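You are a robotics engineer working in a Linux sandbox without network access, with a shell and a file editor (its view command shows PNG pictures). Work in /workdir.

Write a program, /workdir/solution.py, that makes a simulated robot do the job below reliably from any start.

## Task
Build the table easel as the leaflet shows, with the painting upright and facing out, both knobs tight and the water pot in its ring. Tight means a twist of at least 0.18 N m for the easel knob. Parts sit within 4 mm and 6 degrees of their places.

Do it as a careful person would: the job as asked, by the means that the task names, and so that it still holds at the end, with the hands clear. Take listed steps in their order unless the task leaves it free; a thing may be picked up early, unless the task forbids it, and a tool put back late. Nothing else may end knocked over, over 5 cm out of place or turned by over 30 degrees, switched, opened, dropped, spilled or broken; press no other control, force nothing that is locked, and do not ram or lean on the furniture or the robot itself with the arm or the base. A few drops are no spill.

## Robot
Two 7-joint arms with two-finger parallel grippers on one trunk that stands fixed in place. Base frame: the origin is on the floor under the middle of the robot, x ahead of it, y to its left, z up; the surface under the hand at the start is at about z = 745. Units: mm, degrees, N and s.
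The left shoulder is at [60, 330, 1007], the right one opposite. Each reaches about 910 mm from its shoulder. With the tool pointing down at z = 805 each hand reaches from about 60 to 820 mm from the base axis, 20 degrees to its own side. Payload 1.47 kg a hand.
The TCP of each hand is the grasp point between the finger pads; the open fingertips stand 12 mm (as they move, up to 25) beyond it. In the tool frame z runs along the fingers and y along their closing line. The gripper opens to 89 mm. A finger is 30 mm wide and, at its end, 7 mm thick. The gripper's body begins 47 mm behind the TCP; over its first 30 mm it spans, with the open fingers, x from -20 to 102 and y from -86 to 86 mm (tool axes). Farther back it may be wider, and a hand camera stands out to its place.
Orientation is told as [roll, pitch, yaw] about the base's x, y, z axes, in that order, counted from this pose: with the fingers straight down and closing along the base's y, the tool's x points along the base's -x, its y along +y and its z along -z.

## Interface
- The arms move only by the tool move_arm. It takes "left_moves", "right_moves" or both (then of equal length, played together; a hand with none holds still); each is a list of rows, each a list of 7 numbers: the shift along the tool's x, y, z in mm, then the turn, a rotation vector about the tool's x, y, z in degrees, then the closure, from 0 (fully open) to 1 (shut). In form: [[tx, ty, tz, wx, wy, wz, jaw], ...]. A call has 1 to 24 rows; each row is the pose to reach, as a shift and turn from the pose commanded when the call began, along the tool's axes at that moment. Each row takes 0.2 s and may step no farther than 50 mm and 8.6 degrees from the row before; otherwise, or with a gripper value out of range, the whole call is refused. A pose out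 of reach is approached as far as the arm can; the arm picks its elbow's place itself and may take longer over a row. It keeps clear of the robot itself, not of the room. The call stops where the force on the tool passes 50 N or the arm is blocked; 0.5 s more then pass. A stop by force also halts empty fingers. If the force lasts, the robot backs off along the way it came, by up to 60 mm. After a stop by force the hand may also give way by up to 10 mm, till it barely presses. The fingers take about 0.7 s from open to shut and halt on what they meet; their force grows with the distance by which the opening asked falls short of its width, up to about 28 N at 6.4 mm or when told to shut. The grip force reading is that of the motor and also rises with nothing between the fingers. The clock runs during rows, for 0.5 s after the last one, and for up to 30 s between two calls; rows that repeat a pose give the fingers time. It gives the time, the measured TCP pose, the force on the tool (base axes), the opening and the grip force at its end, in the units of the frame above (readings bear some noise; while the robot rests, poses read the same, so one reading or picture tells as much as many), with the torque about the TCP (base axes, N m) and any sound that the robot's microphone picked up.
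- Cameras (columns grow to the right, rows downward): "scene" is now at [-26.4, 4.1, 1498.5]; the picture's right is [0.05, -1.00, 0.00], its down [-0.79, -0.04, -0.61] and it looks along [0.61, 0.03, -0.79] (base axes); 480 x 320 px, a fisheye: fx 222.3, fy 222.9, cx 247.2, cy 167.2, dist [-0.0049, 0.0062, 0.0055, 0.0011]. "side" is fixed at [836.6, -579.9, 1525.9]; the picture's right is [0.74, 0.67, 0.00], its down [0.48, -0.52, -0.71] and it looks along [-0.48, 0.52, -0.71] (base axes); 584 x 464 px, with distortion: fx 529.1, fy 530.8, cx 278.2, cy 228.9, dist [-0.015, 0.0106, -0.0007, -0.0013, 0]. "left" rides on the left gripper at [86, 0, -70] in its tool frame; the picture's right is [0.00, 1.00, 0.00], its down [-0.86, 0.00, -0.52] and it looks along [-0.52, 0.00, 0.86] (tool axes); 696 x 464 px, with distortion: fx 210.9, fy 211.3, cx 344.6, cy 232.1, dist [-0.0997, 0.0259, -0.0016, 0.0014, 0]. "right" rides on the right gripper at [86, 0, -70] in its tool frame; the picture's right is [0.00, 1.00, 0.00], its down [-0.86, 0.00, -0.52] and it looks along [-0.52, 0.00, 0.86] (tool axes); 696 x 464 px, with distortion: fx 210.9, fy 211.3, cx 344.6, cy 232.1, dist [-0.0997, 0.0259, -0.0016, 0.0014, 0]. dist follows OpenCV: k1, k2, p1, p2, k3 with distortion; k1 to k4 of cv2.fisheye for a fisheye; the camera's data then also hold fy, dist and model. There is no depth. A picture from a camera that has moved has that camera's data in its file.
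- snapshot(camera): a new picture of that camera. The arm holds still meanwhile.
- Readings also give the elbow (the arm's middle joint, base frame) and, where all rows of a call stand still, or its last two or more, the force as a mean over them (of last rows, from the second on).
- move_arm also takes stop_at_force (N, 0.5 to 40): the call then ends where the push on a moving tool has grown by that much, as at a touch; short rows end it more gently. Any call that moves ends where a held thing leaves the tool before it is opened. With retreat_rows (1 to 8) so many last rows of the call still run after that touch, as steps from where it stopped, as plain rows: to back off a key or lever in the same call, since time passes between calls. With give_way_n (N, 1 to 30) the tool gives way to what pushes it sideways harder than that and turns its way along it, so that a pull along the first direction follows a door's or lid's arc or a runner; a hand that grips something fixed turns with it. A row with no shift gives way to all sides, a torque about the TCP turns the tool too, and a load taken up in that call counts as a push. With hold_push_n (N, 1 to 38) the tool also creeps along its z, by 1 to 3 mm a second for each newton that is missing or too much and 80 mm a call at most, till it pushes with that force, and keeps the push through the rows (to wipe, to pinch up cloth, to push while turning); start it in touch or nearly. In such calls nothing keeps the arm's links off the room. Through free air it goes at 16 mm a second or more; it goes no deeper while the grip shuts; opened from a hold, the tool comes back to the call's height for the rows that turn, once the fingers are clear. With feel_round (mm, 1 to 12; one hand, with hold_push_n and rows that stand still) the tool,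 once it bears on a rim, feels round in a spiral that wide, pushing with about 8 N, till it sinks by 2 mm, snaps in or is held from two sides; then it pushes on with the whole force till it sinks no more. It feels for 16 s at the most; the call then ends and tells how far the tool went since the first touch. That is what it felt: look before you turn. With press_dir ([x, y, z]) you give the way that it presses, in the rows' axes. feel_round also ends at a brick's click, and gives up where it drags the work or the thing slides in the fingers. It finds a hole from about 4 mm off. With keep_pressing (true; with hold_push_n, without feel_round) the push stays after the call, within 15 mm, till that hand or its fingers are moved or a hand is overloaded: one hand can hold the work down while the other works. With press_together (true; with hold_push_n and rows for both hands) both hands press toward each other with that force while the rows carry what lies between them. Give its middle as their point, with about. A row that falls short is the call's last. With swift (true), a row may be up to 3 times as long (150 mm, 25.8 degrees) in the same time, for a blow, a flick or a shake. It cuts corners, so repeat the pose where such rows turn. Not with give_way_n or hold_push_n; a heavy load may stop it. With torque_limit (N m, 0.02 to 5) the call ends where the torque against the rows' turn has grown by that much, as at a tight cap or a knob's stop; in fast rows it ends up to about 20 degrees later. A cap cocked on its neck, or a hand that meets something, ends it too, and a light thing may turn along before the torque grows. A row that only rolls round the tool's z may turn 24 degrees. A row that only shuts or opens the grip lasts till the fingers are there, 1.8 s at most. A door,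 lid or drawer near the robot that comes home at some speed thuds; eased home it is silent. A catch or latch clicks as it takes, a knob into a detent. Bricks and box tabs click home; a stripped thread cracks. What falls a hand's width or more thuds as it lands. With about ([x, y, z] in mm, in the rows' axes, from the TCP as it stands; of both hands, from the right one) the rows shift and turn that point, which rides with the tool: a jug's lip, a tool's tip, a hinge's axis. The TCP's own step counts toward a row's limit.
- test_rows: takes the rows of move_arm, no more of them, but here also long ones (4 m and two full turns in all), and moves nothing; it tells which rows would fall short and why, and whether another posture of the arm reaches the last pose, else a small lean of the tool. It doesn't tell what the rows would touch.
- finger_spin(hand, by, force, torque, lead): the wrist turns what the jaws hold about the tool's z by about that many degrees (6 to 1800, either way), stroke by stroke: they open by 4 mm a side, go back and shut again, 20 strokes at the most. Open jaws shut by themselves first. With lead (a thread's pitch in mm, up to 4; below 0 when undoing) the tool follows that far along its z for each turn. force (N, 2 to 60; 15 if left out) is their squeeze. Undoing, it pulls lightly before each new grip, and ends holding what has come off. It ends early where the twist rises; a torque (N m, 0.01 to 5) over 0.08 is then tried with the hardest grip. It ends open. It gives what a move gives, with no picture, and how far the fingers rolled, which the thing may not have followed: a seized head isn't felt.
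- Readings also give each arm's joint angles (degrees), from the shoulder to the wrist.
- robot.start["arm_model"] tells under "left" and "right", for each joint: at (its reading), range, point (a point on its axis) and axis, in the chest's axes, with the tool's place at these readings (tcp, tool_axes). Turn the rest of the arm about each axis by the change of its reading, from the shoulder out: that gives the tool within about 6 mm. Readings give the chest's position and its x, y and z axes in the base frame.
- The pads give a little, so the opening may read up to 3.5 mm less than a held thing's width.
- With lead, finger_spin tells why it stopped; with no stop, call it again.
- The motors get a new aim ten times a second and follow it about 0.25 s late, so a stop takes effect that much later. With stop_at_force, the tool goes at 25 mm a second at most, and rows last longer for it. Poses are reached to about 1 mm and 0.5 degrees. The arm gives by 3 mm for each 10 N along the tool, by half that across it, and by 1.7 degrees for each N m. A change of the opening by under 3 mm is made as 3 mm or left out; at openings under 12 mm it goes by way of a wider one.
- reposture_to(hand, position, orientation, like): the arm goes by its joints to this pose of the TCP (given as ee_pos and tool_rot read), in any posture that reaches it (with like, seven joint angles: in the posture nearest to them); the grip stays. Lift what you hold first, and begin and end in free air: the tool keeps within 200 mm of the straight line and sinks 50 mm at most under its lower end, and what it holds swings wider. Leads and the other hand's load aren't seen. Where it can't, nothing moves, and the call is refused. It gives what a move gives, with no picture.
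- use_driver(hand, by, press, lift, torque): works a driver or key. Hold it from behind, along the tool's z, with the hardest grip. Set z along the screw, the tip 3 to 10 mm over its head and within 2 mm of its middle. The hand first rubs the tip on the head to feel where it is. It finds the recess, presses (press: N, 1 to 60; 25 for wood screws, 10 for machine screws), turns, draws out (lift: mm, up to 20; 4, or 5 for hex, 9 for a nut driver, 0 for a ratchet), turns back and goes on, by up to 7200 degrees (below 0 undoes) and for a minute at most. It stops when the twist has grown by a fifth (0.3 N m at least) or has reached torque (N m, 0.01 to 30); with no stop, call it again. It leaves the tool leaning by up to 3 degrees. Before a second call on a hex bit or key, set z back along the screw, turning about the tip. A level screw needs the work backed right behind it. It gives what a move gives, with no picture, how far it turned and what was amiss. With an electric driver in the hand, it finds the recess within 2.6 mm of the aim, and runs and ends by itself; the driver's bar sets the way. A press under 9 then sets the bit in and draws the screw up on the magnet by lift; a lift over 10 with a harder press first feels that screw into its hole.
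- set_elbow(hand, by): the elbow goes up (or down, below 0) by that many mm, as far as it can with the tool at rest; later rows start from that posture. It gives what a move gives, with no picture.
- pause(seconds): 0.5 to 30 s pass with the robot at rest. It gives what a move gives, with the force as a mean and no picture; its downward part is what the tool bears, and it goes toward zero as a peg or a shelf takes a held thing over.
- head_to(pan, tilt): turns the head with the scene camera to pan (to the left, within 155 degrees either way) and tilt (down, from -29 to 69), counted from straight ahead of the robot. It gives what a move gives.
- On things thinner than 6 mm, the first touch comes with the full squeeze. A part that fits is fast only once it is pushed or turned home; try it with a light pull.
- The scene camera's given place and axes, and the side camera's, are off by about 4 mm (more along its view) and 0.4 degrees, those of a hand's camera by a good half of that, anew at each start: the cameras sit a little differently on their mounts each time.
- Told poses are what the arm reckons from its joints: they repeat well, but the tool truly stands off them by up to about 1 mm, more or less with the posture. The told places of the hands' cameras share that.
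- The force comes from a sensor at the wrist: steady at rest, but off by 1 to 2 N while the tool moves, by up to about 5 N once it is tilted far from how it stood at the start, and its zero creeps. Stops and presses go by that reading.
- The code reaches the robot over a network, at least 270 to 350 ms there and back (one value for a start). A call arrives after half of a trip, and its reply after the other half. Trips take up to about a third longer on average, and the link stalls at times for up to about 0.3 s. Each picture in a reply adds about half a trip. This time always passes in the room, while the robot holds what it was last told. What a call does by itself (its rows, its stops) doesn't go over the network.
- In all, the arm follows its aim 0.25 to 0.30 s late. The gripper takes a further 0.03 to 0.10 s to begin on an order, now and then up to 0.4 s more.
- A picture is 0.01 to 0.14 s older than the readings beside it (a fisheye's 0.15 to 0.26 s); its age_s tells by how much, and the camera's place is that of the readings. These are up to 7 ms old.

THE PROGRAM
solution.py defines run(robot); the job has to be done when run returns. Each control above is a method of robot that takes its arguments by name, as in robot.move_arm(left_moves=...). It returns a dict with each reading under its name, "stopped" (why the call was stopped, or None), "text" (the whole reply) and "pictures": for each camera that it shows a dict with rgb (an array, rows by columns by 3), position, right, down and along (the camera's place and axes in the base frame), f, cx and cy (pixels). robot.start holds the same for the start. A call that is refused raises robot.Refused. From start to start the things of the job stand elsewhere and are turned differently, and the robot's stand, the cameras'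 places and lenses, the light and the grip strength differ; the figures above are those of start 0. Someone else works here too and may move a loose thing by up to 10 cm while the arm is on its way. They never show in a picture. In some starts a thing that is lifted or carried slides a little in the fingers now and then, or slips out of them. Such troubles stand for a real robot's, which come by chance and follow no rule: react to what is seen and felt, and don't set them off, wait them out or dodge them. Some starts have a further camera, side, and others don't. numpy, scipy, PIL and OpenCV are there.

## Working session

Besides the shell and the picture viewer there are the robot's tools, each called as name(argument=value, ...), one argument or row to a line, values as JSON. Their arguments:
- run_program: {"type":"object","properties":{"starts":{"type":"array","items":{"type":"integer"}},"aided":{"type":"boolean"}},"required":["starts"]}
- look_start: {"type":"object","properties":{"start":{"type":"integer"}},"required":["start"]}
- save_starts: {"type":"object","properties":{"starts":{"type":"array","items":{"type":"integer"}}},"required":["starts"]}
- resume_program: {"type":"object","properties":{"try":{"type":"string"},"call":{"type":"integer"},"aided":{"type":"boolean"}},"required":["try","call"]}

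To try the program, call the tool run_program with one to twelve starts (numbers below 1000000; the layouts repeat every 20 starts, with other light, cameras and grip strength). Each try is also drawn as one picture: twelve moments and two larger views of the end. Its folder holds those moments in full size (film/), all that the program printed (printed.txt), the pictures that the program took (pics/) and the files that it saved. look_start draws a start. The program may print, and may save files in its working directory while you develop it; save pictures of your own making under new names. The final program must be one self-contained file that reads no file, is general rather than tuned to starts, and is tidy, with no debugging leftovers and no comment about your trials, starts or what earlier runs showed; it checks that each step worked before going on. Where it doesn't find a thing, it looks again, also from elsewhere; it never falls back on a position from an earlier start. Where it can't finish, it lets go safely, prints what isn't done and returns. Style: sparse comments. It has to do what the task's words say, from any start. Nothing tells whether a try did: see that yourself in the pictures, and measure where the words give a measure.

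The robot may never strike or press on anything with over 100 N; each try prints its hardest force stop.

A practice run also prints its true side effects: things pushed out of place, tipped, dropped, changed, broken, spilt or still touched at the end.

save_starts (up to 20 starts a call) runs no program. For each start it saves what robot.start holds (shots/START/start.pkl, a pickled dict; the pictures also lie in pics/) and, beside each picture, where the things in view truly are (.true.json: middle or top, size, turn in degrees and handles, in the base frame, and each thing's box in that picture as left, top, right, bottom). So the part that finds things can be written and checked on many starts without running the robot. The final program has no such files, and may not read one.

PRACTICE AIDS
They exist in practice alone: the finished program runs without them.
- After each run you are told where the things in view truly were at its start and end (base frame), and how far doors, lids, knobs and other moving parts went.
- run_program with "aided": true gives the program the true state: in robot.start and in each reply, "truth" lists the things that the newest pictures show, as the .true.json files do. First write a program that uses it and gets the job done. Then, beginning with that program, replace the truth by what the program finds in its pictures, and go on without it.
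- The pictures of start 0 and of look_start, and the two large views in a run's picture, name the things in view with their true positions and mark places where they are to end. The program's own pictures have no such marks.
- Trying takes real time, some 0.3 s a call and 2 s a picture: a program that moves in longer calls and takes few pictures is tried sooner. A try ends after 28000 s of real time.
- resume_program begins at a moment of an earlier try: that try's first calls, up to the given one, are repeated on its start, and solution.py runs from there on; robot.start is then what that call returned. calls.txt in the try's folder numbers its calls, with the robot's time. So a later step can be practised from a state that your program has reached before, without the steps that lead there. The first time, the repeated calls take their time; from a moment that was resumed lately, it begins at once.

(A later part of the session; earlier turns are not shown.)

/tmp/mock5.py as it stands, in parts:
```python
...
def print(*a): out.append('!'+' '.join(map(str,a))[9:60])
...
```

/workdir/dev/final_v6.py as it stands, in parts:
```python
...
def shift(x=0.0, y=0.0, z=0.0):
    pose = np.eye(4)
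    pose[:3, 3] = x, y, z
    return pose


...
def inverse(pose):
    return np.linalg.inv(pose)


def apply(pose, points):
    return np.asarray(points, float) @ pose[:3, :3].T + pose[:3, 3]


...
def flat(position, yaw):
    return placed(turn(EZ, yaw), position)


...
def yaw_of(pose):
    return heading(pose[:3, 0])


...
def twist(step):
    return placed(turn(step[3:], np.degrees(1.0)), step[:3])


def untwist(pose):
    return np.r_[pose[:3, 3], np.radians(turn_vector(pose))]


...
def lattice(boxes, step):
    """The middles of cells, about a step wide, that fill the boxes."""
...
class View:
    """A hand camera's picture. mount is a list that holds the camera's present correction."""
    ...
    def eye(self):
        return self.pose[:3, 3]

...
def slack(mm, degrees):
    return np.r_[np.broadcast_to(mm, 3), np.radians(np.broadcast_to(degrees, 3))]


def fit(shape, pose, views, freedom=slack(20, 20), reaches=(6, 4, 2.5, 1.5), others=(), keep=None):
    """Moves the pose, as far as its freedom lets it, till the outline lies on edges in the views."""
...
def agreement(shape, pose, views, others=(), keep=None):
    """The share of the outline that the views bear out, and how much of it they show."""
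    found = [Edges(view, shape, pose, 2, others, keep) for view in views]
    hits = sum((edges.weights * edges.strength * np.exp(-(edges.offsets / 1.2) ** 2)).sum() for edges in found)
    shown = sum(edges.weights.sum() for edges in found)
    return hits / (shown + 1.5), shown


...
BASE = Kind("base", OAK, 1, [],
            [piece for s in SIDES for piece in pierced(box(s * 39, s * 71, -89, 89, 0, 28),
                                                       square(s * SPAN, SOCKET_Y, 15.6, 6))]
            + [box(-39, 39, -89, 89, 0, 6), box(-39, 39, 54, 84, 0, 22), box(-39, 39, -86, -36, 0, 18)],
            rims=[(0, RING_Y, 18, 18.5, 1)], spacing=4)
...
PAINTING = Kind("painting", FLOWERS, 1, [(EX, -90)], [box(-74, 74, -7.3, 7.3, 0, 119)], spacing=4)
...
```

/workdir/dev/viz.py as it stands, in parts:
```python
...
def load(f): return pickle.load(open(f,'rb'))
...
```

```bash
cd /workdir; sed -n 1036,1090p solution.py; sed -n 1644,1928p solution.py
```

```text
        self.grip(opening)
        self.go(*retreat, step=20)

    def take(self, thing, hold, others):
        """Notes where the thing shows in the fingers before it is lifted. Tells how clearly."""
        view = self.look()
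        others = others + [view.blockers.pop()[:2]]
        pose = fit(thing.kind, self.pose @ hold, [view], SLIDING, (5, 3, 1.5), others)
        self.load, self.hold, self.sighting = thing, hold, inverse(view.pose) @ pose
        self.clearness = agreement(thing.kind, pose, [view], others)[0]
        return self.clearness

    def look(self, reply=None):
        view = View((reply or self.robot.snapshot(camera=self.hand))["pictures"][self.hand], self.mount)
        hand = hand_shape(self.read("width")), self.pose
        if self.load:
            self.follow_load(view, [hand])
            view.blockers.append((self.load.kind, self.load.pose, 2.5))
        view.blockers.append((*hand, 2.5))
        return view

    def follow_load(self, view, hand):
        """If the load no longer shows where it did when it was taken, finds how it has slid in the fingers."""
        kind, before, tool = self.load.kind, view.pose @ self.sighting, self.pose

        def share(pose):
            return agreement(kind, pose, [view], hand)[0]

        def slide(drop, pivot):
            return about(tool[:3, 3], turn(tool[:3, 1], pivot)) @ shift(z=-drop)

        near, far = (0.82, (0, 6, 12), (0,), 1, 0.8), (0.5, range(0, 60, 7), (0, -6, 6, -12, 12, -20, 20), 2, 0.6)
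        for doubt, drops, pivots, freedom, enough in (near, far):
            if share(before) < doubt * self.clearness:
                starts = [fit(kind, slide(drop, pivot) @ before, [view], 1.7 * SLIDING, (12, 7), hand)
                          for drop in drops for pivot in pivots]
                slid = best_fit(kind, [before] + starts, [view], hand, freedom * SLIDING).pose
                if share(slid) > max(enough * self.clearness, share(before) + 0.1):
                    drop = (apply(before, kind.middle) - apply(slid, kind.middle))[2]
                    change = slide(drop, 0) if kind.radius < SMALL else slid @ inverse(before)
                    self.hold, self.sighting = inverse(tool) @ change @ tool @ self.hold, inverse(view.pose) @ slid
                    break
        self.load.pose = tool @ self.hold


# ---------------------------------------------------------------- the table and the ways across it

KIT = {BASE: 1, UPRIGHT: 2, PAINTING: 1, LEDGE: 1, CLAMP: 1, RAIL: 1, POT: 1, RISER: 2, KNOB: 2}
LEAST_MERIT = {"painting": 0.16, "water pot": 0.26, "upright": 0.33, "easel": 0.36, "head rail": 0.38}
AREA, OVERHEAD, STUD_TIP = ((150, -620), (860, 580)), TABLE + 300, 243.5
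STATIONS = {"left": ((390, 330), (520, 370), (580, 60), (320, 110)),
            "right": ((300, -340), (600, -350), (540, -130), (360, -70))}
UNSEEN = Obstacle([box(190, 1100, -900, 900, 0, 265)])


class Step:
    """A part's seat on the base and its way there. It may slide down the last of the way by itself."""

    def __init__(self, kind, place, method, *corners, slide=0.0):
        self.kind, self.seat, self.method, self.slide = kind, shift(*place), method, slide
        corners = np.array((corners or ((0, 0, STUD_TIP + 22 - place[2]),)) + ((0, 0, 0),), float)
        legs = zip(corners, corners[1:])
        self.way = np.concatenate([np.linspace(a, b, int(length(b - a) / 12) + 2) for a, b in legs])
        self.over_studs = corners[0, 2] + place[2] > STUD_TIP
        self.part, self.misses = None, 0


def persist(action, *arguments):
    """Repeats an action till it tells that it is done."""
    reason = "the part could not be taken as needed"
    for _ in range(TRIES):
        try:
            if action(*arguments):
                return
        except Mishap as mishap:
            reason = str(mishap)
            print(f"Held up: {reason}.")
    raise Defeat(reason)


class Builder(Handler):
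    def steps(self):
        uprights = [upright.middle for upright in self.loose(UPRIGHT)]
        sides = sorted(SIDES, key=lambda s: -sum(length(apply(self.base.pose, s * SPAN * EX) - p) for p in uprights))
        return ([Step(UPRIGHT, (s * SPAN, SOCKET_Y, 6), self.stand_in_socket, (0, 0, 45)) for s in sides]
                + [Step(RISER, (s * SPAN, SOCKET_Y, 28), self.thread, slide=175) for s in sides]
                + [Step(LEDGE, (0, SOCKET_Y, 50), self.thread, slide=150),
                   Step(PAINTING, (0, SOCKET_Y - 21.3, 62), self.stand_in_groove, (0, -45, 30), (0, 0, 22)),
                   Step(CLAMP, (0, SOCKET_Y, 173), self.thread),
                   Step(RAIL, (0, SOCKET_Y, 222), self.thread)]
                + [Step(KNOB, (s * SPAN, SOCKET_Y, 232), self.screw_on) for s in sides]
                + [Step(POT, (0, RING_Y, 6), self.set_in_ring, (0, 0, 45))])

    def build(self):
        persist(self.survey)
        for step in self.steps():
            persist(self.attempt, step)

    def attempt(self, step):
        if not self.base.merit:
            self.trace_base(self.overview())
        if not any(arm.load for arm in self.arms):
            part = step.part or self.pick_out(step)
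            felt_home, step.part, step.misses = step.part, None, 0
            views = self.inspect(part, step)
            if felt_home and self.accept(part, step):
                return True
            self.fetch(part, step, views)
        return any(self.deliver(arm, step) for arm in self.arms if arm.load)

    def pick_out(self, step):
        if sum(part.merit > 0 for part in self.loose(step.kind)) + len(self.built_in(step.kind)) < KIT[step.kind]:
            self.take_stock(Chart(self.overview(), *AREA), [step.kind], fallen=True)
        if not self.loose(step.kind):
            raise Mishap(f"no {step.kind.name} is to be seen")
        home = (self.base.pose @ step.seat)[:3, 3]
        part = min(self.loose(step.kind), key=lambda part: (part.tries // 2, length(part.middle - home)))
        part.tries += 1
        return part

    def deliver(self, arm, step):
        part, width = arm.load, arm.read("width")
        costs, heights = self.place_costs(arm, part, Grasp(inverse(arm.hold), width, width, 0), step)
        ill_held = abs(width - GRASPS[part.kind][0].width) > 4 or step.misses >= 2 and part.kind is not PAINTING
        if costs.min() >= 100 or ill_held:
            self.lay_ready(arm)
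            return False
        seat, height = step.seat @ part.kind.alike[costs.argmin()], heights[costs.argmin()]
        ready = self.base.pose @ shift(*step.way[0]) @ seat
        offsets = (-40, 55), (-40, -55), (20, 60), (20, -60), (-90, 50), (-90, -50), (70, 60), (70, -60)
        stations = [ready @ inverse(arm.hold) @ shift(*offset) for offset in offsets]
        views = self.look_from(arm, stations, 1 + step.over_studs)
        self.travel(arm, ready @ inverse(arm.hold))
        views.append(arm.look())
        if not self.check_base(views):
            raise Mishap("the base has moved")
        if abs(arm.read("width") - width) > 3:
            raise Mishap(f"the {part.kind.name} has slid in the fingers")
        if step.over_studs:
            self.check_studs(views)
        top = arm.aim[2, 3] + 30 * (not step.over_studs)
        try:
            step.misses += 1
            step.method(arm, raised(self.base.pose @ seat, height))
            arm.load, step.part = None, part
        finally:
            if not arm.load:
                arm.grip(width + 12)
            arm.go(raised(arm.aim, top - arm.aim[2, 3]), step=15)
        part.pose = self.base.pose @ seat
        seen = self.view_seat(arm, part, step)
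        if seen and part.kind is KNOB and self.draw_plumb(arm, part, step):
            seen = self.view_seat(arm, part, step)
        if not seen or not self.accept(part, step):
            raise Mishap(f"the {part.kind.name} is not seen on its seat")
        return True

    def view_seat(self, arm, part, step):
        """Looks from above and from the front where the part has stayed. Tells whether it shows there."""
        views, arm.opening = [arm.look()], OPEN
        views += self.look_from(arm, [shift(*self.base.pose[:3, 1] * y) @ arm.aim for y in (-110, -70, 90)], 1)
        self.check_base(views)
        others = outlines(self.standing(part))
        seen = best_fit(part.kind, [self.base.pose @ step.seat], views, others, slack(1.5, 1.5))
        rival = polish(seen, views, others)
        seen = rival if rival.merit > 1.25 * seen.merit else seen
        part.pose = seen.pose
        return seen.merit > LIKELY

    def accept(self, part, step):
        """Counts the part as built in if it is on its seat. Only the painting is free to sit beside it."""
        error = inverse(self.base.pose @ step.seat) @ part.pose
        offset = (apply(error, part.kind.middle) - part.kind.middle) / (2.5 if part.kind is PAINTING else 7, 6, 6)
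        turned = abs(wrap(yaw_of(error), 360 / part.kind.fold))
        if np.abs(offset).max() < 1 and tilt_of(error) < 4.5 + 150 / part.kind.radius and turned < 20:
            part.seat = step.seat
            self.move_base(self.base.pose)
        return part.seat is not None

    @staticmethod
    def enter(arm, mouth, depth, scatter):
        """Lowers the load through a narrow mouth; where it bears on the rim, lifts it and tries beside."""
        clear = 10
        for offset in np.r_[np.zeros((1, 3)), scatter * circle(1, 0, 6)[[1, 4, 0, 3, 2, 5]]]:
            aimed = mouth @ shift(*offset)
            arm.put(raised(aimed, clear + 3), raised(aimed, clear))
            left = arm.feel(raised(aimed, -depth))
            if left < 2:
                return
            clear = max(left - depth, 0) + 3
            arm.go(raised(arm.aim, 5))
        raise Mishap(f"the {arm.load.kind.name} does not go in")

    @staticmethod
    def press_home(arm, home, force=4.0):
        """Lowers the load till it bears. That also tells how deep it sits in the fingers."""
        if (arm.pose @ arm.hold - home)[2, 3] > 20:
            arm.feel(raised(home, 10), 6, 5)
        above = arm.feel(raised(home, -18), force) - 18
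        if not -16 < above < 9:
            raise Mishap(f"the {arm.load.kind.name} does not come to rest on its seat")
        arm.hold = inverse(arm.pose) @ raised(arm.pose @ arm.hold, -above)

    def stand_in_socket(self, arm, home):
        """Dips a corner of the foot into the socket, draws it into the socket's corner and rights the upright."""
        mouth = raised(home, 22)

        def leaning(corner, lean, out, up):
            outward = mouth[:3, :3] @ unit(corner)
            tipped = about(apply(mouth, corner), turn(np.cross(EZ, outward), lean))
            return shift(*out * outward + up * EZ) @ tipped @ mouth

        def dip(out, up):
            arm.feel(at(9, out, up), 2)
            return apply(arm.aim @ arm.hold, corner)[2] - mouth[2, 3]

        corners = circle(10.6, 0)[1::2]
        tools = [leaning(corner, 9, 0, 0) @ inverse(arm.hold) for corner in corners]
        corner = corners[self.awkwardness(arm, tools, hand_balls(15)).argmin()]
        at = functools.partial(leaning, corner)
        for doubt in (2.5, 4.5, 6, 4.5):
            arm.put(at(9, -doubt - 1, 18), at(9, -doubt - 1, 12))
            up = dip(-doubt - 1, -6)
            arm.put(at(9, 0, up), at(9, doubt, up))
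            up = dip(doubt, up - 2.5)
            arm.put(*[at(lean, doubt, up) for lean in (6, 3, 1, 0)])
            if arm.feel(at(0, doubt - 1.5, up - 6), 3) < 2:
                return self.press_home(arm, raised(home, up + 4))
            arm.go(raised(arm.aim, 12))
        raise Mishap("the upright does not go into its socket")

    def over_tips(self, kind, home):
        """The pose in which the part's holes meet the tips of the studs, as they lean."""
        tips = np.array([apply(inverse(home) @ upright.pose, [0, 0, 237.5]) for upright in self.built_in(UPRIGHT)])
        if kind.radius < SPAN:
            return home @ shift(*tips[length(tips).argmin()])
        return home @ flat(tips.mean(0) - 5 * (kind is CLAMP) * EZ, wrap(heading(tips[1] - tips[0]), 180))

    def thread(self, arm, home):
        kind = arm.load.kind
        self.enter(arm, self.over_tips(kind, home), 8, 1.5 if kind is RAIL else 4)
        if kind in (CLAMP, RAIL):
            self.press_home(arm, home)
        elif arm.feel(home, 6, 5) > 4:
            raise Mishap(f"the {kind.name} sticks on the upright")

    def stand_in_groove(self, arm, home):
        """Feels the height of the ledge's lip with the painting, then sets it down behind the lip."""
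        on_lip = home @ shift(0, -12, 8)
        arm.put(raised(on_lip, 18), step=12)
        self.press_home(arm, on_lip, 2)
        arm.put(raised(on_lip, 17))
        arm.aim = blend(arm.aim, arm.pose, 0.7)
        self.enter(arm, raised(home, 9), 7, 2.4 * EY)
        self.press_home(arm, home)

    def set_in_ring(self, arm, home):
        self.enter(arm, raised(home, 14), 9, 1.6)
        self.press_home(arm, home, 3)

    def screw_on(self, arm, home):
        """Feels the rail's height with the knob, sets the knob on its stud and turns it, stroke by stroke."""
        knob, on_rail = arm.load, placed(home, apply(self.built_in(RAIL)[0].pose, [0, 0, 10]))
        arm.put(raised(on_rail, 32), raised(on_rail, 12))
        self.press_home(arm, on_rail, 2.5)
        arm.put(raised(on_rail, 25))
        self.enter(arm, self.over_tips(KNOB, home), 5, 1.5)
        foot = (arm.pose @ arm.hold)[:3, 3]
        lean, slipping = (foot - home[:3, 3]) * [1, 1, 0], False
        for stroke in range(26):
            start = flat(foot - lean * min(stroke / 4, 1), arm.bearing(foot) + 260) @ GRASPS[KNOB][0].pose
            arm.grip(42)
            back = -80 - arm.roll
            arm.spin(np.clip(back + wrap(turn_vector(inverse(arm.aim) @ start)[2] - back), -170, 170), 22)
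            arm.go(start @ shift(z=min(1 + stroke * STROKE / 360, 6)))
            rest = arm.read("moment")[2]
            arm.grip(0)
            if arm.read("width") < 22:
                knob.merit = 0
                raise Mishap("the knob is no longer on its stud")
            # Fingers that slip on a seated knob still tighten it in a brisk stroke.
            if arm.spin(STROKE, 22, 1.0, torque_limit=FIRM + 0.025 if slipping else 0.1) or slipping:
                felt = self.tighten(arm, rest)
                if felt > (TIGHT if slipping else FIRM):
                    print(f"A knob is tightened with {felt:.2f} N m.")
                    return
                slipping = True
        raise Defeat("the knob does not get tight")

    @staticmethod
    def tighten(arm, rest):
        """Turns on by small steps, over which the fingers may slip. Tells the greatest twist that was felt."""
        twists = [arm.read("moment")[2] - rest]
        while max(twists) < FIRM and len(twists) < 12 and arm.roll < 150:
            arm.spin(4.5, 2)
            twists.append(arm.read("moment")[2] - rest)
        return max(twists)

    def draw_plumb(self, arm, knob, step):
        """The uprights have play in their sockets: rights them by the knob if they lean. Tells whether it did."""
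        home = (self.base.pose @ step.seat)[:3, 3]
        lean = (knob.middle - home) * [1, 1, 0]
        if not 2.3 < length(lean) < 9:
            return False
        tool, arm.opening = flat(home, arm.bearing(home) + 180) @ GRASPS[KNOB][0].pose, 48
        self.travel(arm, shift(*lean + 35 * EZ) @ tool)
        arm.go(shift(*lean) @ tool, step=5, stop_at_force=5)
        arm.grip(0)
        arm.go(tool, step=1, stop_at_force=5)
        arm.let_go(48, raised(tool, 35))
        return True

    def withdraw(self):
        """Sets down what is still held and takes both hands away."""
        for arm in sorted(self.arms, key=lambda arm: -distance(arm.aim, arm.aside)):
            with contextlib.suppress(Mishap):
                if arm.load:
                    self.lay_ready(arm)
            with contextlib.suppress(Mishap):
                if arm.load:
                    height = arm.aim[2, 3] - TABLE
                    arm.go(raised(arm.aim, -height), step=4, stop_at_force=3)
                    arm.let_go(arm.read("width") + 12, placed(arm.aim, [*arm.aim[:2, 3], TABLE + height]))
            try:
                self.park(arm)
            except Mishap:
                arm.go(raised(arm.aim, max(OVERHEAD - arm.aim[2, 3], 1)), step=5, stop_at_force=4)


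def run(robot):
    cv2.setNumThreads(1)
    builder = Builder(robot)
    try:
        builder.build()
        print("The easel is built.")
    except (Defeat, Mishap) as trouble:
        missing = [kind.name for kind in list(KIT)[1:] for _ in range(KIT[kind] - len(builder.built_in(kind)))]
        print(f"Stopped, as {trouble}. Not in place: {', '.join(missing)}.")
    finally:
        builder.withdraw()
```

```bash
cd /workdir; sed -n 536,595p solution.py; head -30 runs/043_start365/calls.txt | cut -c1-200; ls runs/043_start365/pics | wc -l
```

```text
             for kind, boxes in pieces if isinstance(kind.paint, int)]
    return Kind("easel", paint, 1, [], np.concatenate([boxes for _, boxes in pieces]), spacing=4)


def circle(radius, z, count=8):
    return np.array([apply(turn(EZ, 360 * i / count), [radius, 0, z]) for i in range(count)])


def stripe(y, z):
    return np.linspace([-60, y, z], [60, y, z], 9)


TABLE, SPAN, SOCKET_Y, RING_Y = 745.0, 55.0, 14.0, -61.0
SIDES, ROUND, SMALL = (-1, 1), 24, 40
HOLES = [square(s * SPAN, 0, 16.5) for s in SIDES]
FLOWERS = [(WHITE, stripe(0, 119.1)), (GREEN, stripe(-7.4, 21)), (BLUE, stripe(-7.4, 111)),
           (YELLOW, circle(11, -7.4)[:, [0, 2, 1]] + 82 * EZ)]
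ROLLED = [(EX, 90), (EX, -90), (EX, 180)]

BASE = Kind("base", OAK, 1, [],
            [piece for s in SIDES for piece in pierced(box(s * 39, s * 71, -89, 89, 0, 28),
                                                       square(s * SPAN, SOCKET_Y, 15.6, 6))]
            + [box(-39, 39, -89, 89, 0, 6), box(-39, 39, 54, 84, 0, 22), box(-39, 39, -86, -36, 0, 18)],
            rims=[(0, RING_Y, 18, 18.5, 1)], spacing=4)
UPRIGHT = Kind("upright",
               [(OAK, np.concatenate([circle(7.7, z, 4) for z in (80, 120, 160, 200, 208)] + [circle(4.3, 218.2)])),
                (STEEL, np.concatenate([circle(3.1, z, 6) for z in (221, 227, 233)]))], 4,
               [(EY, 90), (EY, 82), (EY, 98)],
               [square(0, 0, 15, 0, 210), square(0, 0, 10, 217.9, 218)], [(0, 0, 2.9, 218, 237)],
               fillers=[square(0, 0, 12.5, 210, 214), square(0, 0, 10, 214, 218)])
STUD = Shape([square(0, 0, 15, 203, 210)], [(0, 0, 2.9, 218, 236.8)], fillers=UPRIGHT.opaque, spacing=1.5)
HOLDER, IN_RACK = Obstacle([box(-56, 56, -17.5, 17.5, 0, 25)]), 35 * np.outer(SIDES, EX)
RACK = Kind("pair of uprights",
            [(colour, np.concatenate(points + IN_RACK[:, None])) for colour, points in UPRIGHT.paint], 2, [],
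            np.concatenate(UPRIGHT.boxes + IN_RACK[:, None, None]), [(x, 0, 2.9, 218, 237) for x, _, _ in IN_RACK],
            fillers=[*HOLDER.hull, *np.concatenate(UPRIGHT.opaque + IN_RACK[:, None, None])])
RISER = Kind("riser", WALNUT, 4, [(EY, 90)], pierced(square(0, 0, 32, 0, 22), square(0, 0, 16.5)), spacing=2)
LEDGE = Kind("ledge", OAK, 1, ROLLED, pierced(box(-90, 90, -13, 18, 0, 24), *HOLES)
             + [box(-90, 90, -38, -13, 0, 12), box(-90, 90, -38, -31, 0, 20)])
PAINTING = Kind("painting", FLOWERS, 1, [(EX, -90)], [box(-74, 74, -7.3, 7.3, 0, 119)], spacing=4)
CLAMP = Kind("clamp bar", WALNUT, 1, ROLLED, pierced(box(-75, 75, -13, 13, 5, 35), *HOLES)
             + [box(-75, 75, -40, -13, 9, 18), box(-75, 75, -40, -35, 0, 18)])
RAIL = Kind("head rail", OAK, 2, [(EX, 90)], [box(-75, 75, -12, 12, 0, 10)],
            rims=[(s * SPAN, 0, 3.75, z, up) for s in SIDES for z, up in ((0, -1), (10, 1))])
KNOB = Kind("knob",
            [(WALNUT, np.r_[circle(14.2, 12), circle(8, 24), circle(12, 3.8)]), (YELLOW, circle(6.5, -0.2, 12))],
            ROUND, [(EY, 90), (EY, 180)], cylinders=[(0, 0, 9, 0, 4), (0, 0, 14, 4, 19)],
            rims=[(0, 0, 3.8, 0, -1)], dome=6, spacing=2)
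POT = Kind("water pot", [(BLUE, np.r_[circle(17.2, 20, 10), circle(15.5, 35.7, 10), circle(8, -0.2, 10)])],
           ROUND, [(EY, 90), (EY, 180)], cylinders=[(0, 0, 17, 0, 35.5)], rims=[(0, 0, 13.5, 35.5, 1)])
BOARD = Kind("board", PALE, 2, [], [box(-120, 120, -150, 150, 0, 8)], spacing=10)
LEAFLET = Obstacle([box(-228, 228, -5, 305, -200, 5)])
SLOT = Obstacle([box(-56, 56, s * 9, s * 17, 0, 18) for s in SIDES])


# ---------------------------------------------------------------- finding things on the table

SURE, LIKELY = 0.58, 0.14


1 5.0 s move_arm
2 10.8 s move_arm
3 12.7 s move_arm
4 18.4 s move_arm
5 20.2 s move_arm
6 23.5 s move_arm
7 23.9 s snapshot
8 26.6 s move_arm
9 27.0 s snapshot
10 31.0 s move_arm
11 31.4 s snapshot
12 35.0 s move_arm
13 35.4 s snapshot
14 39.3 s move_arm
15 40.9 s set_elbow
16 43.2 s move_arm
17 43.6 s snapshot
18 47.5 s move_arm
19 48.0 s snapshot
20 50.7 s move_arm
21 51.1 s snapshot
22 54.2 s move_arm
23 54.9 s snapshot
24 78.5 s move_arm
25 78.9 s snapshot
26 84.9 s move_arm
27 85.3 s snapshot
28 88.8 s move_arm
29 89.2 s snapshot
30 93.9 s move_arm
264
```

```bash
cd /workdir; ls runs/043_start365/pics | head -8; cat runs/043_start365/pics/$(ls runs/043_start365/pics | grep json | sed -n 40p); echo; awk '$2>380 && $2<560' runs/043_start365/calls.txt | tr '\n' ';'; echo; ls runs/043_start365/pics | grep png | tr '\n' ' '; sed -n 293,378p solution.py; sed -n 1306,1390p solution.py
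```

```text
000_left.json
000_left.png
000_right.json
000_right.png
000_scene.json
000_scene.png
000_side.json
000_side.png
{"position": [502.6, 63.1, 1001.7], "right": [-1.0, 0.0023, -0.0018], "down": [0.001, 0.8561, 0.5169], "along": [0.0028, 0.5169, -0.8561], "f": 210.9, "cx": 344.6, "cy": 232.1, "fy": 211.3, "dist": [-0.0997, 0.0259, -0.0016, 0.0014, 0], "model": "radial", "age_s": 0.033}
163 381.8 s move_arm;164 384.0 s move_arm;165 384.5 s snapshot;166 386.9 s move_arm;167 387.4 s snapshot;168 390.1 s move_arm;169 390.5 s snapshot;170 392.6 s move_arm;171 393.0 s snapshot;172 394.6 s move_arm;173 394.9 s snapshot;174 396.6 s move_arm;175 399.6 s move_arm;176 403.4 s move_arm;177 404.7 s move_arm;178 407.1 s move_arm;179 407.4 s snapshot;180 409.5 s move_arm;181 410.0 s snapshot;182 416.3 s move_arm;183 420.8 s reposture_to;184 425.3 s move_arm;185 425.7 s snapshot;186 428.5 s move_arm;187 429.0 s snapshot;188 434.4 s move_arm;189 434.8 s snapshot;190 436.4 s move_arm;191 439.8 s move_arm;192 441.4 s move_arm;193 441.8 s snapshot;194 444.1 s move_arm;195 444.6 s snapshot;196 449.1 s move_arm;197 449.6 s snapshot;198 451.3 s move_arm;199 451.7 s snapshot;200 453.5 s move_arm;201 457.9 s move_arm;202 459.2 s move_arm;203 461.3 s move_arm;204 464.1 s move_arm;205 465.9 s move_arm;206 467.3 s move_arm;207 469.2 s move_arm;208 469.8 s snapshot;209 471.8 s move_arm;210 472.2 s snapshot;211 479.1 s move_arm;212 481.7 s move_arm;213 482.1 s snapshot;214 484.1 s move_arm;215 484.6 s snapshot;216 488.0 s move_arm;217 488.4 s snapshot;218 490.1 s move_arm;219 493.5 s move_arm;220 494.8 s move_arm;221 495.2 s snapshot;222 497.6 s move_arm;223 498.0 s snapshot;224 501.4 s move_arm;225 501.9 s snapshot;226 504.0 s move_arm;227 504.4 s snapshot;228 506.1 s move_arm;229 506.6 s snapshot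;230 508.5 s move_arm;231 511.5 s move_arm;232 514.5 s move_arm;233 517.1 s move_arm;234 518.5 s move_arm;235 520.7 s move_arm;236 521.2 s snapshot;237 523.2 s move_arm;238 523.7 s snapshot;239 529.5 s move_arm;240 533.5 s move_arm;241 533.9 s snapshot;242 536.0 s move_arm;243 536.5 s snapshot;244 539.5 s move_arm;245 540.0 s snapshot;246 541.6 s move_arm;247 544.8 s move_arm;248 546.4 s move_arm;249 546.8 s snapshot;250 550.0 s move_arm;251 550.5 s snapshot;252 556.5 s move_arm;
000_left.png 000_right.png 000_scene.png 000_side.png 010_left.png 012_left.png 015_left.png 017_left.png 022_right.png 025_right.png 027_right.png 030_right.png 033_right.png 036_right.png 038_right.png 041_right.png 043_right.png 049_left.png 051_left.png 054_left.png 056_left.png 059_left.png 061_left.png 063_left.png 068_left.png 070_left.png 073_left.png 075_left.png 087_left.png 089_left.png 091_left.png 094_left.png 097_left.png 102_left.png 104_left.png 108_left.png 110_left.png 121_left.png 123_left.png 126_left.png 128_left.png 130_left.png 135_left.png 137_left.png 140_left.png 142_left.png 145_left.png 151_left.png 153_left.png 156_left.png 158_left.png 160_left.png 164_left.png 167_left.png 170_left.png 172_left.png 174_left.png 181_left.png 183_left.png 185_left.png 188_left.png 190_left.png 194_left.png 196_left.png 198_left.png 201_left.png 203_left.png 209_left.png 211_left.png 216_right.png 218_right.png 220_right.png 225_right.png 227_right.png 229_right.png 231_right.png 241_right.png 243_right.png 246_right.png 248_right.png 250_right.png 255_right.png 257_right.png 259_right.png 261_right.png 263_right.png 271_right.png 273_right.png 276_left.png 278_left.png 280_left.png 285_left.png 287_left.png 290_left.png 292_left.png 294_left.png 301_left.png 303_left.png 307_right.png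 309_right.png 311_right.png 319_right.png 321_right.png 323_right.png 325_right.png 327_right.png 332_right.png 334_right.png 336_right.png 338_right.png 340_right.png 433_right.png 436_right.png 439_right.png 441_right.png 443_right.png 447_right.png 449_right.png 451_right.png 453_right.png 455_right.png 561_right.png 563_right.png 565_right.png 567_right.png 570_right.png 574_right.png 576_right.png 579_right.png 581_right.png 587_right.png 589_right.png def ramp(values, start, end):
    return np.clip((values - start) / (end - start), 0, 1)


class View:
    """A hand camera's picture. mount is a list that holds the camera's present correction."""

    def __init__(self, picture, mount):
        self.mount, self.rgb = mount, picture["rgb"]
        self.told = placed(np.eye(4), picture["position"])
        axes = np.column_stack([picture[name] for name in ("right", "down", "along")])
        self.told[:3, :3] = Rotation.from_matrix(axes).as_matrix()
        self.focal = np.array([picture["f"], picture.get("fy", picture["f"])])
        self.centre = np.array([picture["cx"], picture["cy"]])
        self.dist = np.array(picture.get("dist", np.zeros(5)), float)
        self.image = cv2.GaussianBlur(64 * self.rgb.astype(np.uint16), (0, 0), 0.6)
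        self.blockers = []

    @property
    def pose(self):
        return self.told @ self.mount[0]

    @property
    def eye(self):
        return self.pose[:3, 3]

    def project(self, points):
        local = apply(inverse(self.pose), points)
        depth = np.maximum(local[..., 2], 1e-3)
        x, y = local[..., 0] / depth, local[..., 1] / depth
        k1, k2, p1, p2, k3 = self.dist
        r2 = np.minimum(x * x + y * y, 25)
        scale = 1 + r2 * (k1 + r2 * (k2 + r2 * k3))
        bent = [x * scale + 2 * p1 * x * y + p2 * (r2 + 2 * x * x), y * scale + p1 * (r2 + 2 * y * y) + 2 * p2 * x * y]
        return np.clip(self.centre + self.focal * np.stack(bent, -1), -9000, 9000)

    def rays(self, pixels):
        bent = (np.reshape(pixels, (-1, 1, 2)) - self.centre) / self.focal
        straight = cv2.undistortPointsIter(bent, np.eye(3), self.dist, None, None, (cv2.TERM_CRITERIA_COUNT, 20, 0))
        return unit(np.c_[straight[:, 0], np.ones(len(bent))]) @ self.pose[:3, :3].T

    def sample(self, pixels):
        grid = np.asarray(pixels, np.float32).reshape(len(pixels), -1, 2)
        values = cv2.remap(self.image, grid, None, cv2.INTER_CUBIC, borderMode=cv2.BORDER_REPLICATE)
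        return values.reshape(*pixels.shape[:-1], 3) / np.float32(64)

    def shows(self, points, others=()):
        pixels = self.project(points)
        shown = ((pixels > 4) & (pixels < np.array(self.rgb.shape[1::-1]) - 5)).all(-1)
        for shape, pose, margin in self.blockers + [(shape, pose, 1.0) for shape, pose in others]:
            back = inverse(pose)
            shown[shown] = ~shape.hides(apply(back, points[shown]), apply(back, self.eye), margin)
        return shown

    def tones(self):
        """The logarithm of the colours, counted from the table's grey."""
        pixels = self.image[:len(self.image) // 2:4, ::4].reshape(-1, 3) / 64
        brightness, saturation = pixels.mean(1), np.ptp(pixels, axis=1) / (pixels.max(1) + 1)
        bright = brightness >= 0.5 * np.percentile(brightness, 90)
        saturation[pixels.max(1) > 250] += 0.2
        grey = np.median(pixels[bright & (saturation <= np.percentile(saturation[bright], 30))], axis=0)
        return np.log((self.image / np.float32(64) + 3) / np.float32(grey + 3)).astype(np.float16)

    def colours(self):
        """How well each pixel matches each of the colours from OAK to STEEL, from 0 to 255."""
        red, green, blue = cv2.split(self.tones.astype(np.float32))
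        light, warm, sunny = (red + green + blue) / 3, red - green, green - blue
        plain = ramp(np.abs(warm), 0.12, 0.06) * ramp(np.abs(sunny), 0.14, 0.07)
        return cv2.merge([cv2.convertScaleAbs(match, alpha=255) for match in (
            ramp(warm, 0.1, 0.2) * ramp(sunny, 0.12, 0.22) * ramp(sunny, 0.65, 0.5),
            ramp(warm, 0.06, 0.14) * ramp(light, -0.05, -0.3) * ramp(warm - sunny, -0.06, 0.03),
            ramp(sunny, 0.04, 0.12) * ramp(light, -0.25, 0) * ramp(warm, 0.22, 0.16) * ramp(sunny, 0.5, 0.35),
            plain * ramp(light, -0.7, -0.4),
            plain * ramp(light, 0, 0.2),
            ramp(blue - red, 0.05, 0.25),
            ramp(sunny, 0.4, 0.6) * ramp(warm, -0.08, -0.02),
            ramp(warm, 0.03, -0.05) * ramp(sunny, 0.15, 0.3),
            ramp(np.abs(warm), 0.16, 0.08) * ramp(np.abs(sunny), 0.22, 0.1) * ramp(light, 0.1, -0.25))])

    def match(self, colour, points):
        """How well the picture matches the colour at those of the points that it shows."""
        columns, rows = np.round(self.project(points[self.shows(points)])).astype(int).T
        return self.colours[rows, columns, colour] / 255

    def calibrate(self, arm):
        """Finds how the camera sits on its mount, from views of the base all round."""
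        base, stations = self.base, []
        for roll, pitch in ((0, -12), (120, 0), (55, 18), (-55, 18), (-120, 0)):
            yaw = arm.bearing(base.middle) + 180 + roll
            stations.append(tool_pose(base.middle, yaw, pitch) @ shift(0, 0, -150))
        views = self.look_from(arm, stations, len(stations))
        marks = lattice([BASE.bounds], 80)

        def misses(change, seen):
            found = [apply(view.told @ twist(change[:6]) @ pose, marks) for view, pose in zip(views, seen)]
            expected = apply(base.pose @ twist(change[6:]), marks)
            return np.r_[np.ravel(found - expected) / 0.5, change[:6] / slack(2.5, 0.3)]

        for _ in range(2):
            seen = [inverse(view.pose) @ fit(BASE, base.pose, [view]) for view in views]
            change = least_squares(misses, np.zeros(12), loss="soft_l1", x_scale="jac", args=(seen,)).x
            arm.mount[0], pose = twist(change[:6]), base.pose @ twist(change[6:])
            base.pose = flat(pose[:3, 3], yaw_of(pose))

    def locate(self, arm, thing, yaw):
        """Looks closely for the thing round about its last place. Gives the views."""
        above = [tool_pose(thing.middle + 165 * EZ, way) for way in (yaw, arm.bearing(thing.middle) + 180)]
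        offsets = (0, 50), (-30, -50), (60, 0), (-70, 0), (50, 90), (50, -90), (-70, 90), (-70, -90)
        offsets = apply(turn(EZ, 50 * max(thing.tries - 1, 0)), np.c_[offsets, np.zeros(8)])
        views = self.look_from(arm, [pose @ shift(*offset) for pose in above for offset in offsets], 2 + thing.fallen)
        self.trace(thing, views, self.standing(thing))
        return views

    def trace(self, thing, views, known):
        """Finds the thing in these views, at its last place or near it."""
        kind, middle = thing.kind, thing.middle
        best, least, reach = polish(thing, views, outlines(known)), LEAST_MERIT.get(kind.name, 0.44), 150 + kind.radius
        best.merit *= has_room(best, [other for other in known if other.kind is kind])
        for fallen, enough in ((False, 1 if kind.fold == ROUND else SURE), (True, least + 0.05 + 0.2 * thing.fallen)):
            if best.merit < enough:
                chart = Chart(views, middle[:2] - reach, middle[:2] + reach)
                chart.top[:] = 1
                found = [polish(other, views, outlines(known)) for other in chart.find(kind, 1, known, fallen)]
                best = max([best] + [other for other in found if has_room(other, known)], key=lambda other: other.merit)
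        thing.merit = best.merit * (best.merit > least)
        if not thing.merit:
            self.refuted.append(Thing(kind, thing.pose))
            raise Mishap(f"the {kind.name} is no longer where it was")
        thing.pose = best.pose

    def trace_base(self, views):
        """Finds the base again, with all that is built on it. If it seems to have turned round, it stays in doubt."""
        base, easel = self.base, Thing(assembly(self.built_in()), self.base.pose)
        base.merit, self.wary_drives = 0, 6
        self.trace(easel, views, self.standing(base, *self.built_in()))
        base.merit = easel.merit * (angle_between(easel.pose, base.pose) < 90)
        self.move_base(easel.pose)

    def check_base(self, views):
        """Brings the base's pose up to date. Tells whether it still stood where it was."""
        base, others = self.base, outlines(self.standing(self.base))
        pose = fit(BASE, base.pose, views, slack([5, 5, 2], [0.05, 0.05, 3]), others=others)
        share, shown = agreement(BASE, pose, views, others)
        last_share, last_shown = agreement(BASE, pose, views[-1:], others)
        stayed = (share > 0.3 or shown < 20) and (last_share > 0.25 or last_shown < 30)
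        if stayed:
            self.move_base(blend(base.pose, raised(pose, (base.pose - pose)[2, 3]), ramp(shown, 30, 120)))
        else:
            self.trace_base(views)
        return stayed

    def check_studs(self, views):
        """The uprights have play in their sockets: finds how they lean."""
        for upright in self.built_in(UPRIGHT):
            foot, others = upright.seat[:3, 3], outlines(self.standing(upright))
            offsets = sorted(lattice([square(0, 0, 13, 0, 0)], 0.52), key=length)
            if agreement(STUD, upright.pose, views, others)[1] < 20:
                continue
            pose = sweep(STUD, [self.base.pose @ shift(*foot + offset) for offset in offsets], views, others)
            pose = fit(STUD, pose, views, slack([1, 1, 0.3], [0.01, 0.01, 2]), (1.5, 1.5), others)
            tip = apply(inverse(self.base.pose) @ pose, [0, 0, 237.5])
            upright.seat = placed(aligning(EZ, unit(tip - foot)), foot)
        self.move_base(self.base.pose)


# ---------------------------------------------------------------- picking up and setting down

Grasp = collections.namedtuple("Grasp", "pose width opening cost leeway", defaults=[0])
```

```bash
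cd /workdir; cat > /tmp/m.py <<'E'
import sys,cv2,numpy as np
d=sys.argv[1]; names=sys.argv[2:]
ims=[]
for n in names:
    im=cv2.imread(f'{d}/pics/{n}.png'); cv2.putText(im,n,(5,20),0,0.7,(0,255,255),2); ims.append(im)
while len(ims)%2: ims.append(ims[0]*0)
cv2.imwrite('/tmp/m.png',np.vstack([np.hstack(ims[i:i+2]) for i in range(0,len(ims),2)]))
E
python3 /tmp/m.py runs/043_start365 218_right 220_right 225_right 231_right 241_right 243_right
```

```text
(no output)
```

View /tmp/m.png

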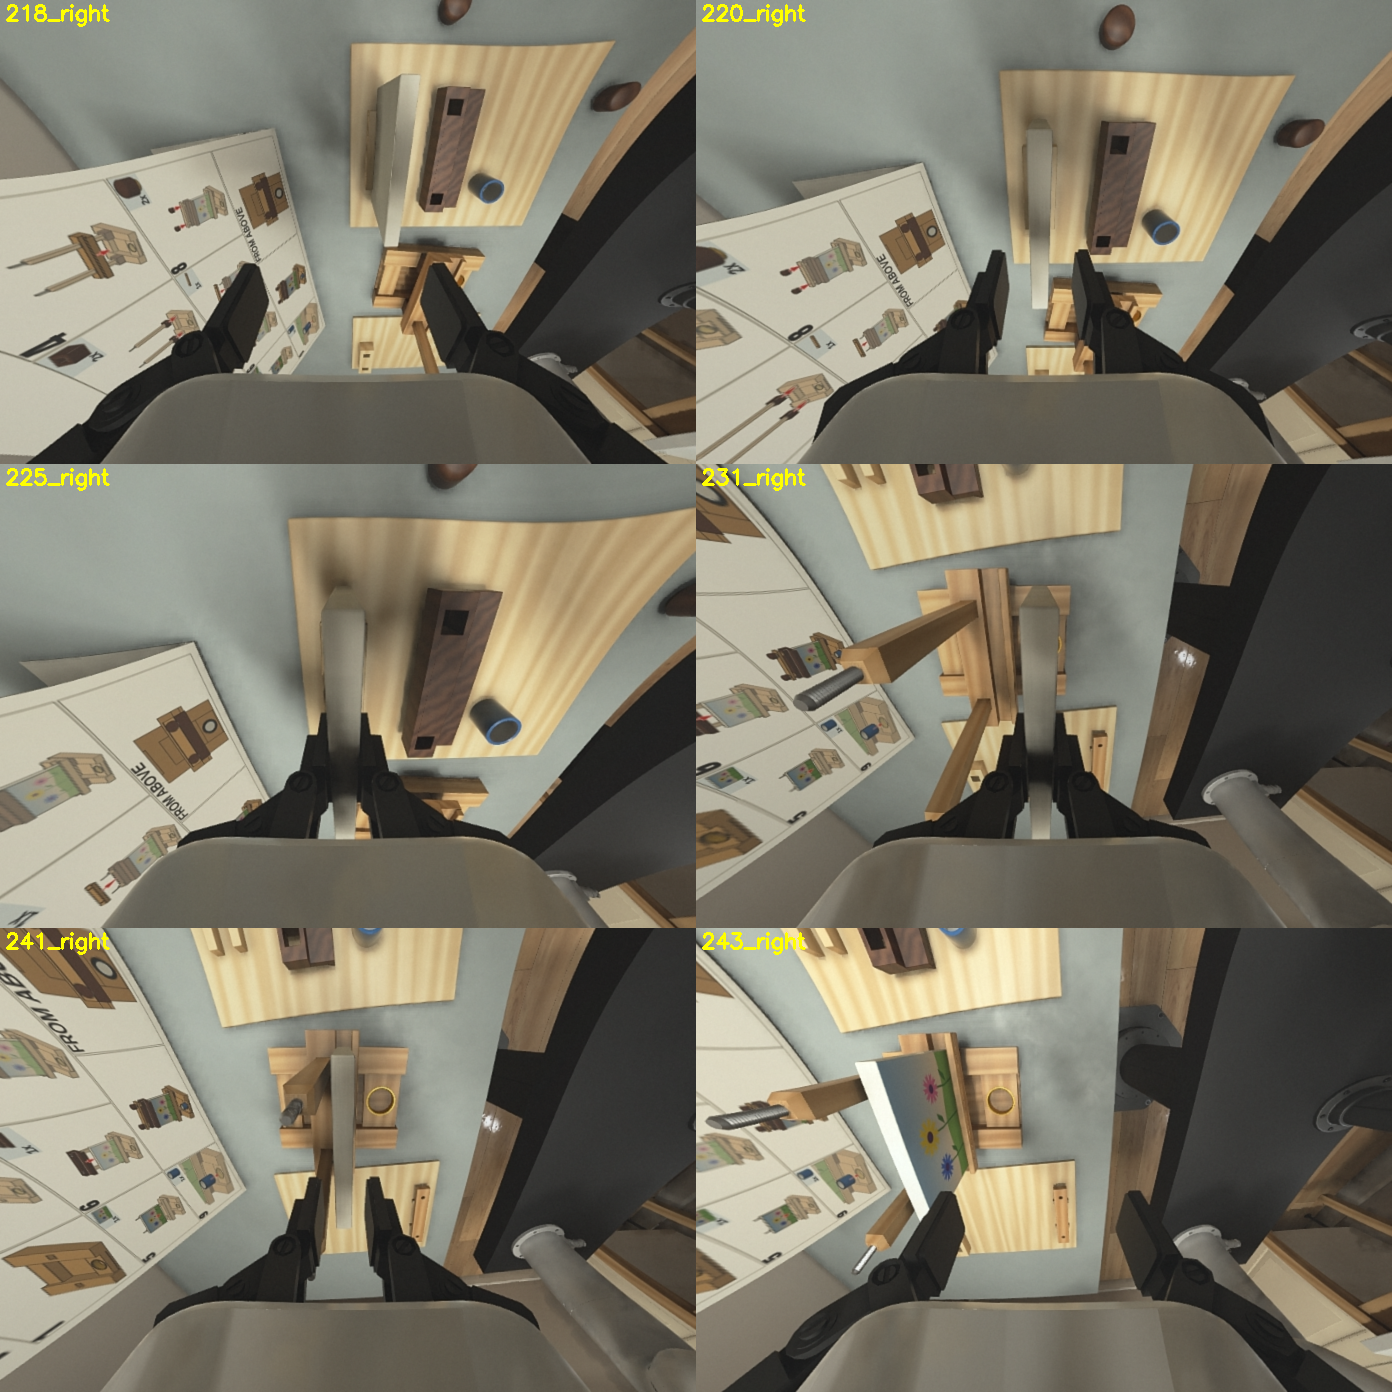

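```bash
cd /workdir; cat > dev/t50.py <<'E'
import sys,json,glob,os,types,numpy as np,cv2
sys.path.insert(0,'/workdir/dev')
import importlib.util
spec=importlib.util.spec_from_file_location('S','/workdir/dev/final_v6.py'); S=importlib.util.module_from_spec(spec); spec.loader.exec_module(S)
from scipy.optimize import least_squares
def view(d,n,mount):
    p=json.load(open(f'{d}/pics/{n}.json')); p['rgb']=cv2.imread(f'{d}/pics/{n}.png')[...,::-1].copy()
    v=S.View(p,mount); v.name=n
    tool=None
    return v
def calib(views,base,mount):
    marks=S.lattice([S.BASE.bounds],80)
    def misses(change,seen):
        found=[S.apply(v.told@S.twist(change[:6])@p,marks) for v,p in zip(views,seen)]
        expected=S.apply(base@S.twist(change[6:]),marks)
        return np.r_[np.ravel(found-expected)/0.5,change[:6]/S.slack(2.5,0.3)]
    for _ in range(3):
        seen=[S.inverse(v.pose)@S.fit(S.BASE,base,[v]) for v in views]
        c=least_squares(misses,np.zeros(12),loss='soft_l1',x_scale='jac',args=(seen,)).x
        mount[0],p=S.twist(c[:6]),base@S.twist(c[6:]); base=S.flat(p[:3,3],S.yaw_of(p))
    return base
if __name__=='__main__':
    d='runs/043_start365'; mount=[np.eye(4)]
    base=S.flat([526,-74,745],-96)
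    base=calib([view(d,f'{n:03d}_right',mount) for n in (33,36,38,41,43)],base,mount)
    print(base[:3,3].round(1),round(S.yaw_of(base),2),S.untwist(mount[0]).round(2))
    for group in ((216,218,220),):
        vs=[view(d,f'{n:03d}_right',mount) for n in group]
        p=S.fit(S.PAINTING,S.flat([629,-305,753],-90),vs)
        print(group,p[:3,3].round(1),S.yaw_of(p))
    for group in ((241,243),(241,),(243,),(246,248),(259,261,263),(271,273),(319,321,323),(338,340),(433,436),(561,563),(587,589)):
        vs=[view(d,f'{n:03d}_right',mount) for n in group]
        seat=base@S.shift(0,-8,62)
        b=S.fit(S.BASE,base,vs,S.slack([5,5,2],[.05,.05,3]),others=[(S.PAINTING,seat),(S.LEDGE,base@S.shift(0,14,50))])
        p=S.fit(S.PAINTING,seat,vs,S.slack(3,1.5),others=[(S.LEDGE,base@S.shift(0,14,50))]+([(S.CLAMP,base@S.shift(0,14,173))] if group[0]>270 else []))
        print(group,'base',(S.inverse(base)@b)[:3,3].round(1),'painting',S.apply(S.inverse(b)@p,S.PAINTING.middle).round(1),S.agreement(S.PAINTING,p,vs))
E
python3 dev/t50.py
```

```text
[526.  -74.6 744. ] -95.69 [ 0.89  2.93 -1.47  0.    0.    0.  ]
(216, 218, 220) [ 629.4 -305.9  752.6] -89.80272788483452
(241, 243) base [-0.   0.3  0.1] painting [ -2.1  -7.9 122.1] (np.float64(0.6982276263048192), np.float64(224.83029025317887))
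(241,) base [ 0.1  0.3 -0. ] painting [ -1.7  -8.  123.2] (np.float64(0.7610819338035071), np.float64(87.42132358123163))
(243,) base [-0.4  0.2  0.8] painting [ -1.5  -8.5 122.6] (np.float64(0.6505488525722648), np.float64(140.01102026848696))
(246, 248) base [ 0.1 -0.3  0.2] painting [-1.000e-01 -7.700e+00  1.213e+02] (np.float64(0.0), np.float64(0.0))
(259, 261, 263) base [-0.1 -0.4  0. ] painting [ -3.   -7.7 121.2] (np.float64(0.3610592113239694), np.float64(370.28826133942243))
(271, 273) base [-0.5 -0.3  0.1] painting [  0.8  -5.7 121.4] (np.float64(0.20740336129742484), np.float64(236.28866464089054))
(319, 321, 323) base [-0.4 -1.   0.3] painting [ -0.3  -7.5 121.2] (np.float64(0.7069584990456403), np.float64(67.79730788024739))
(338, 340) base [ 0.1 -0.1  0.5] painting [-1.00e-01 -7.90e+00  1.21e+02] (np.float64(0.1977304912081993), np.float64(237.36405987914233))
(433, 436) base [0.  0.6 0. ] painting [ -2.1  -8.4 121.5] (np.float64(0.3011218389377761), np.float64(222.87082307753235))
(561, 563) base [-0.2  0.  -0.5] painting [ -2.9  -9.  120.7] (np.float64(0.2967964759652872), np.float64(278.2531017323652))
(587, 589) base [-0.4 -0.4 -0. ] painting [ -2.7 -10.2 121.5] (np.float64(0.21753674908075987), np.float64(259.4884175143691))
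```

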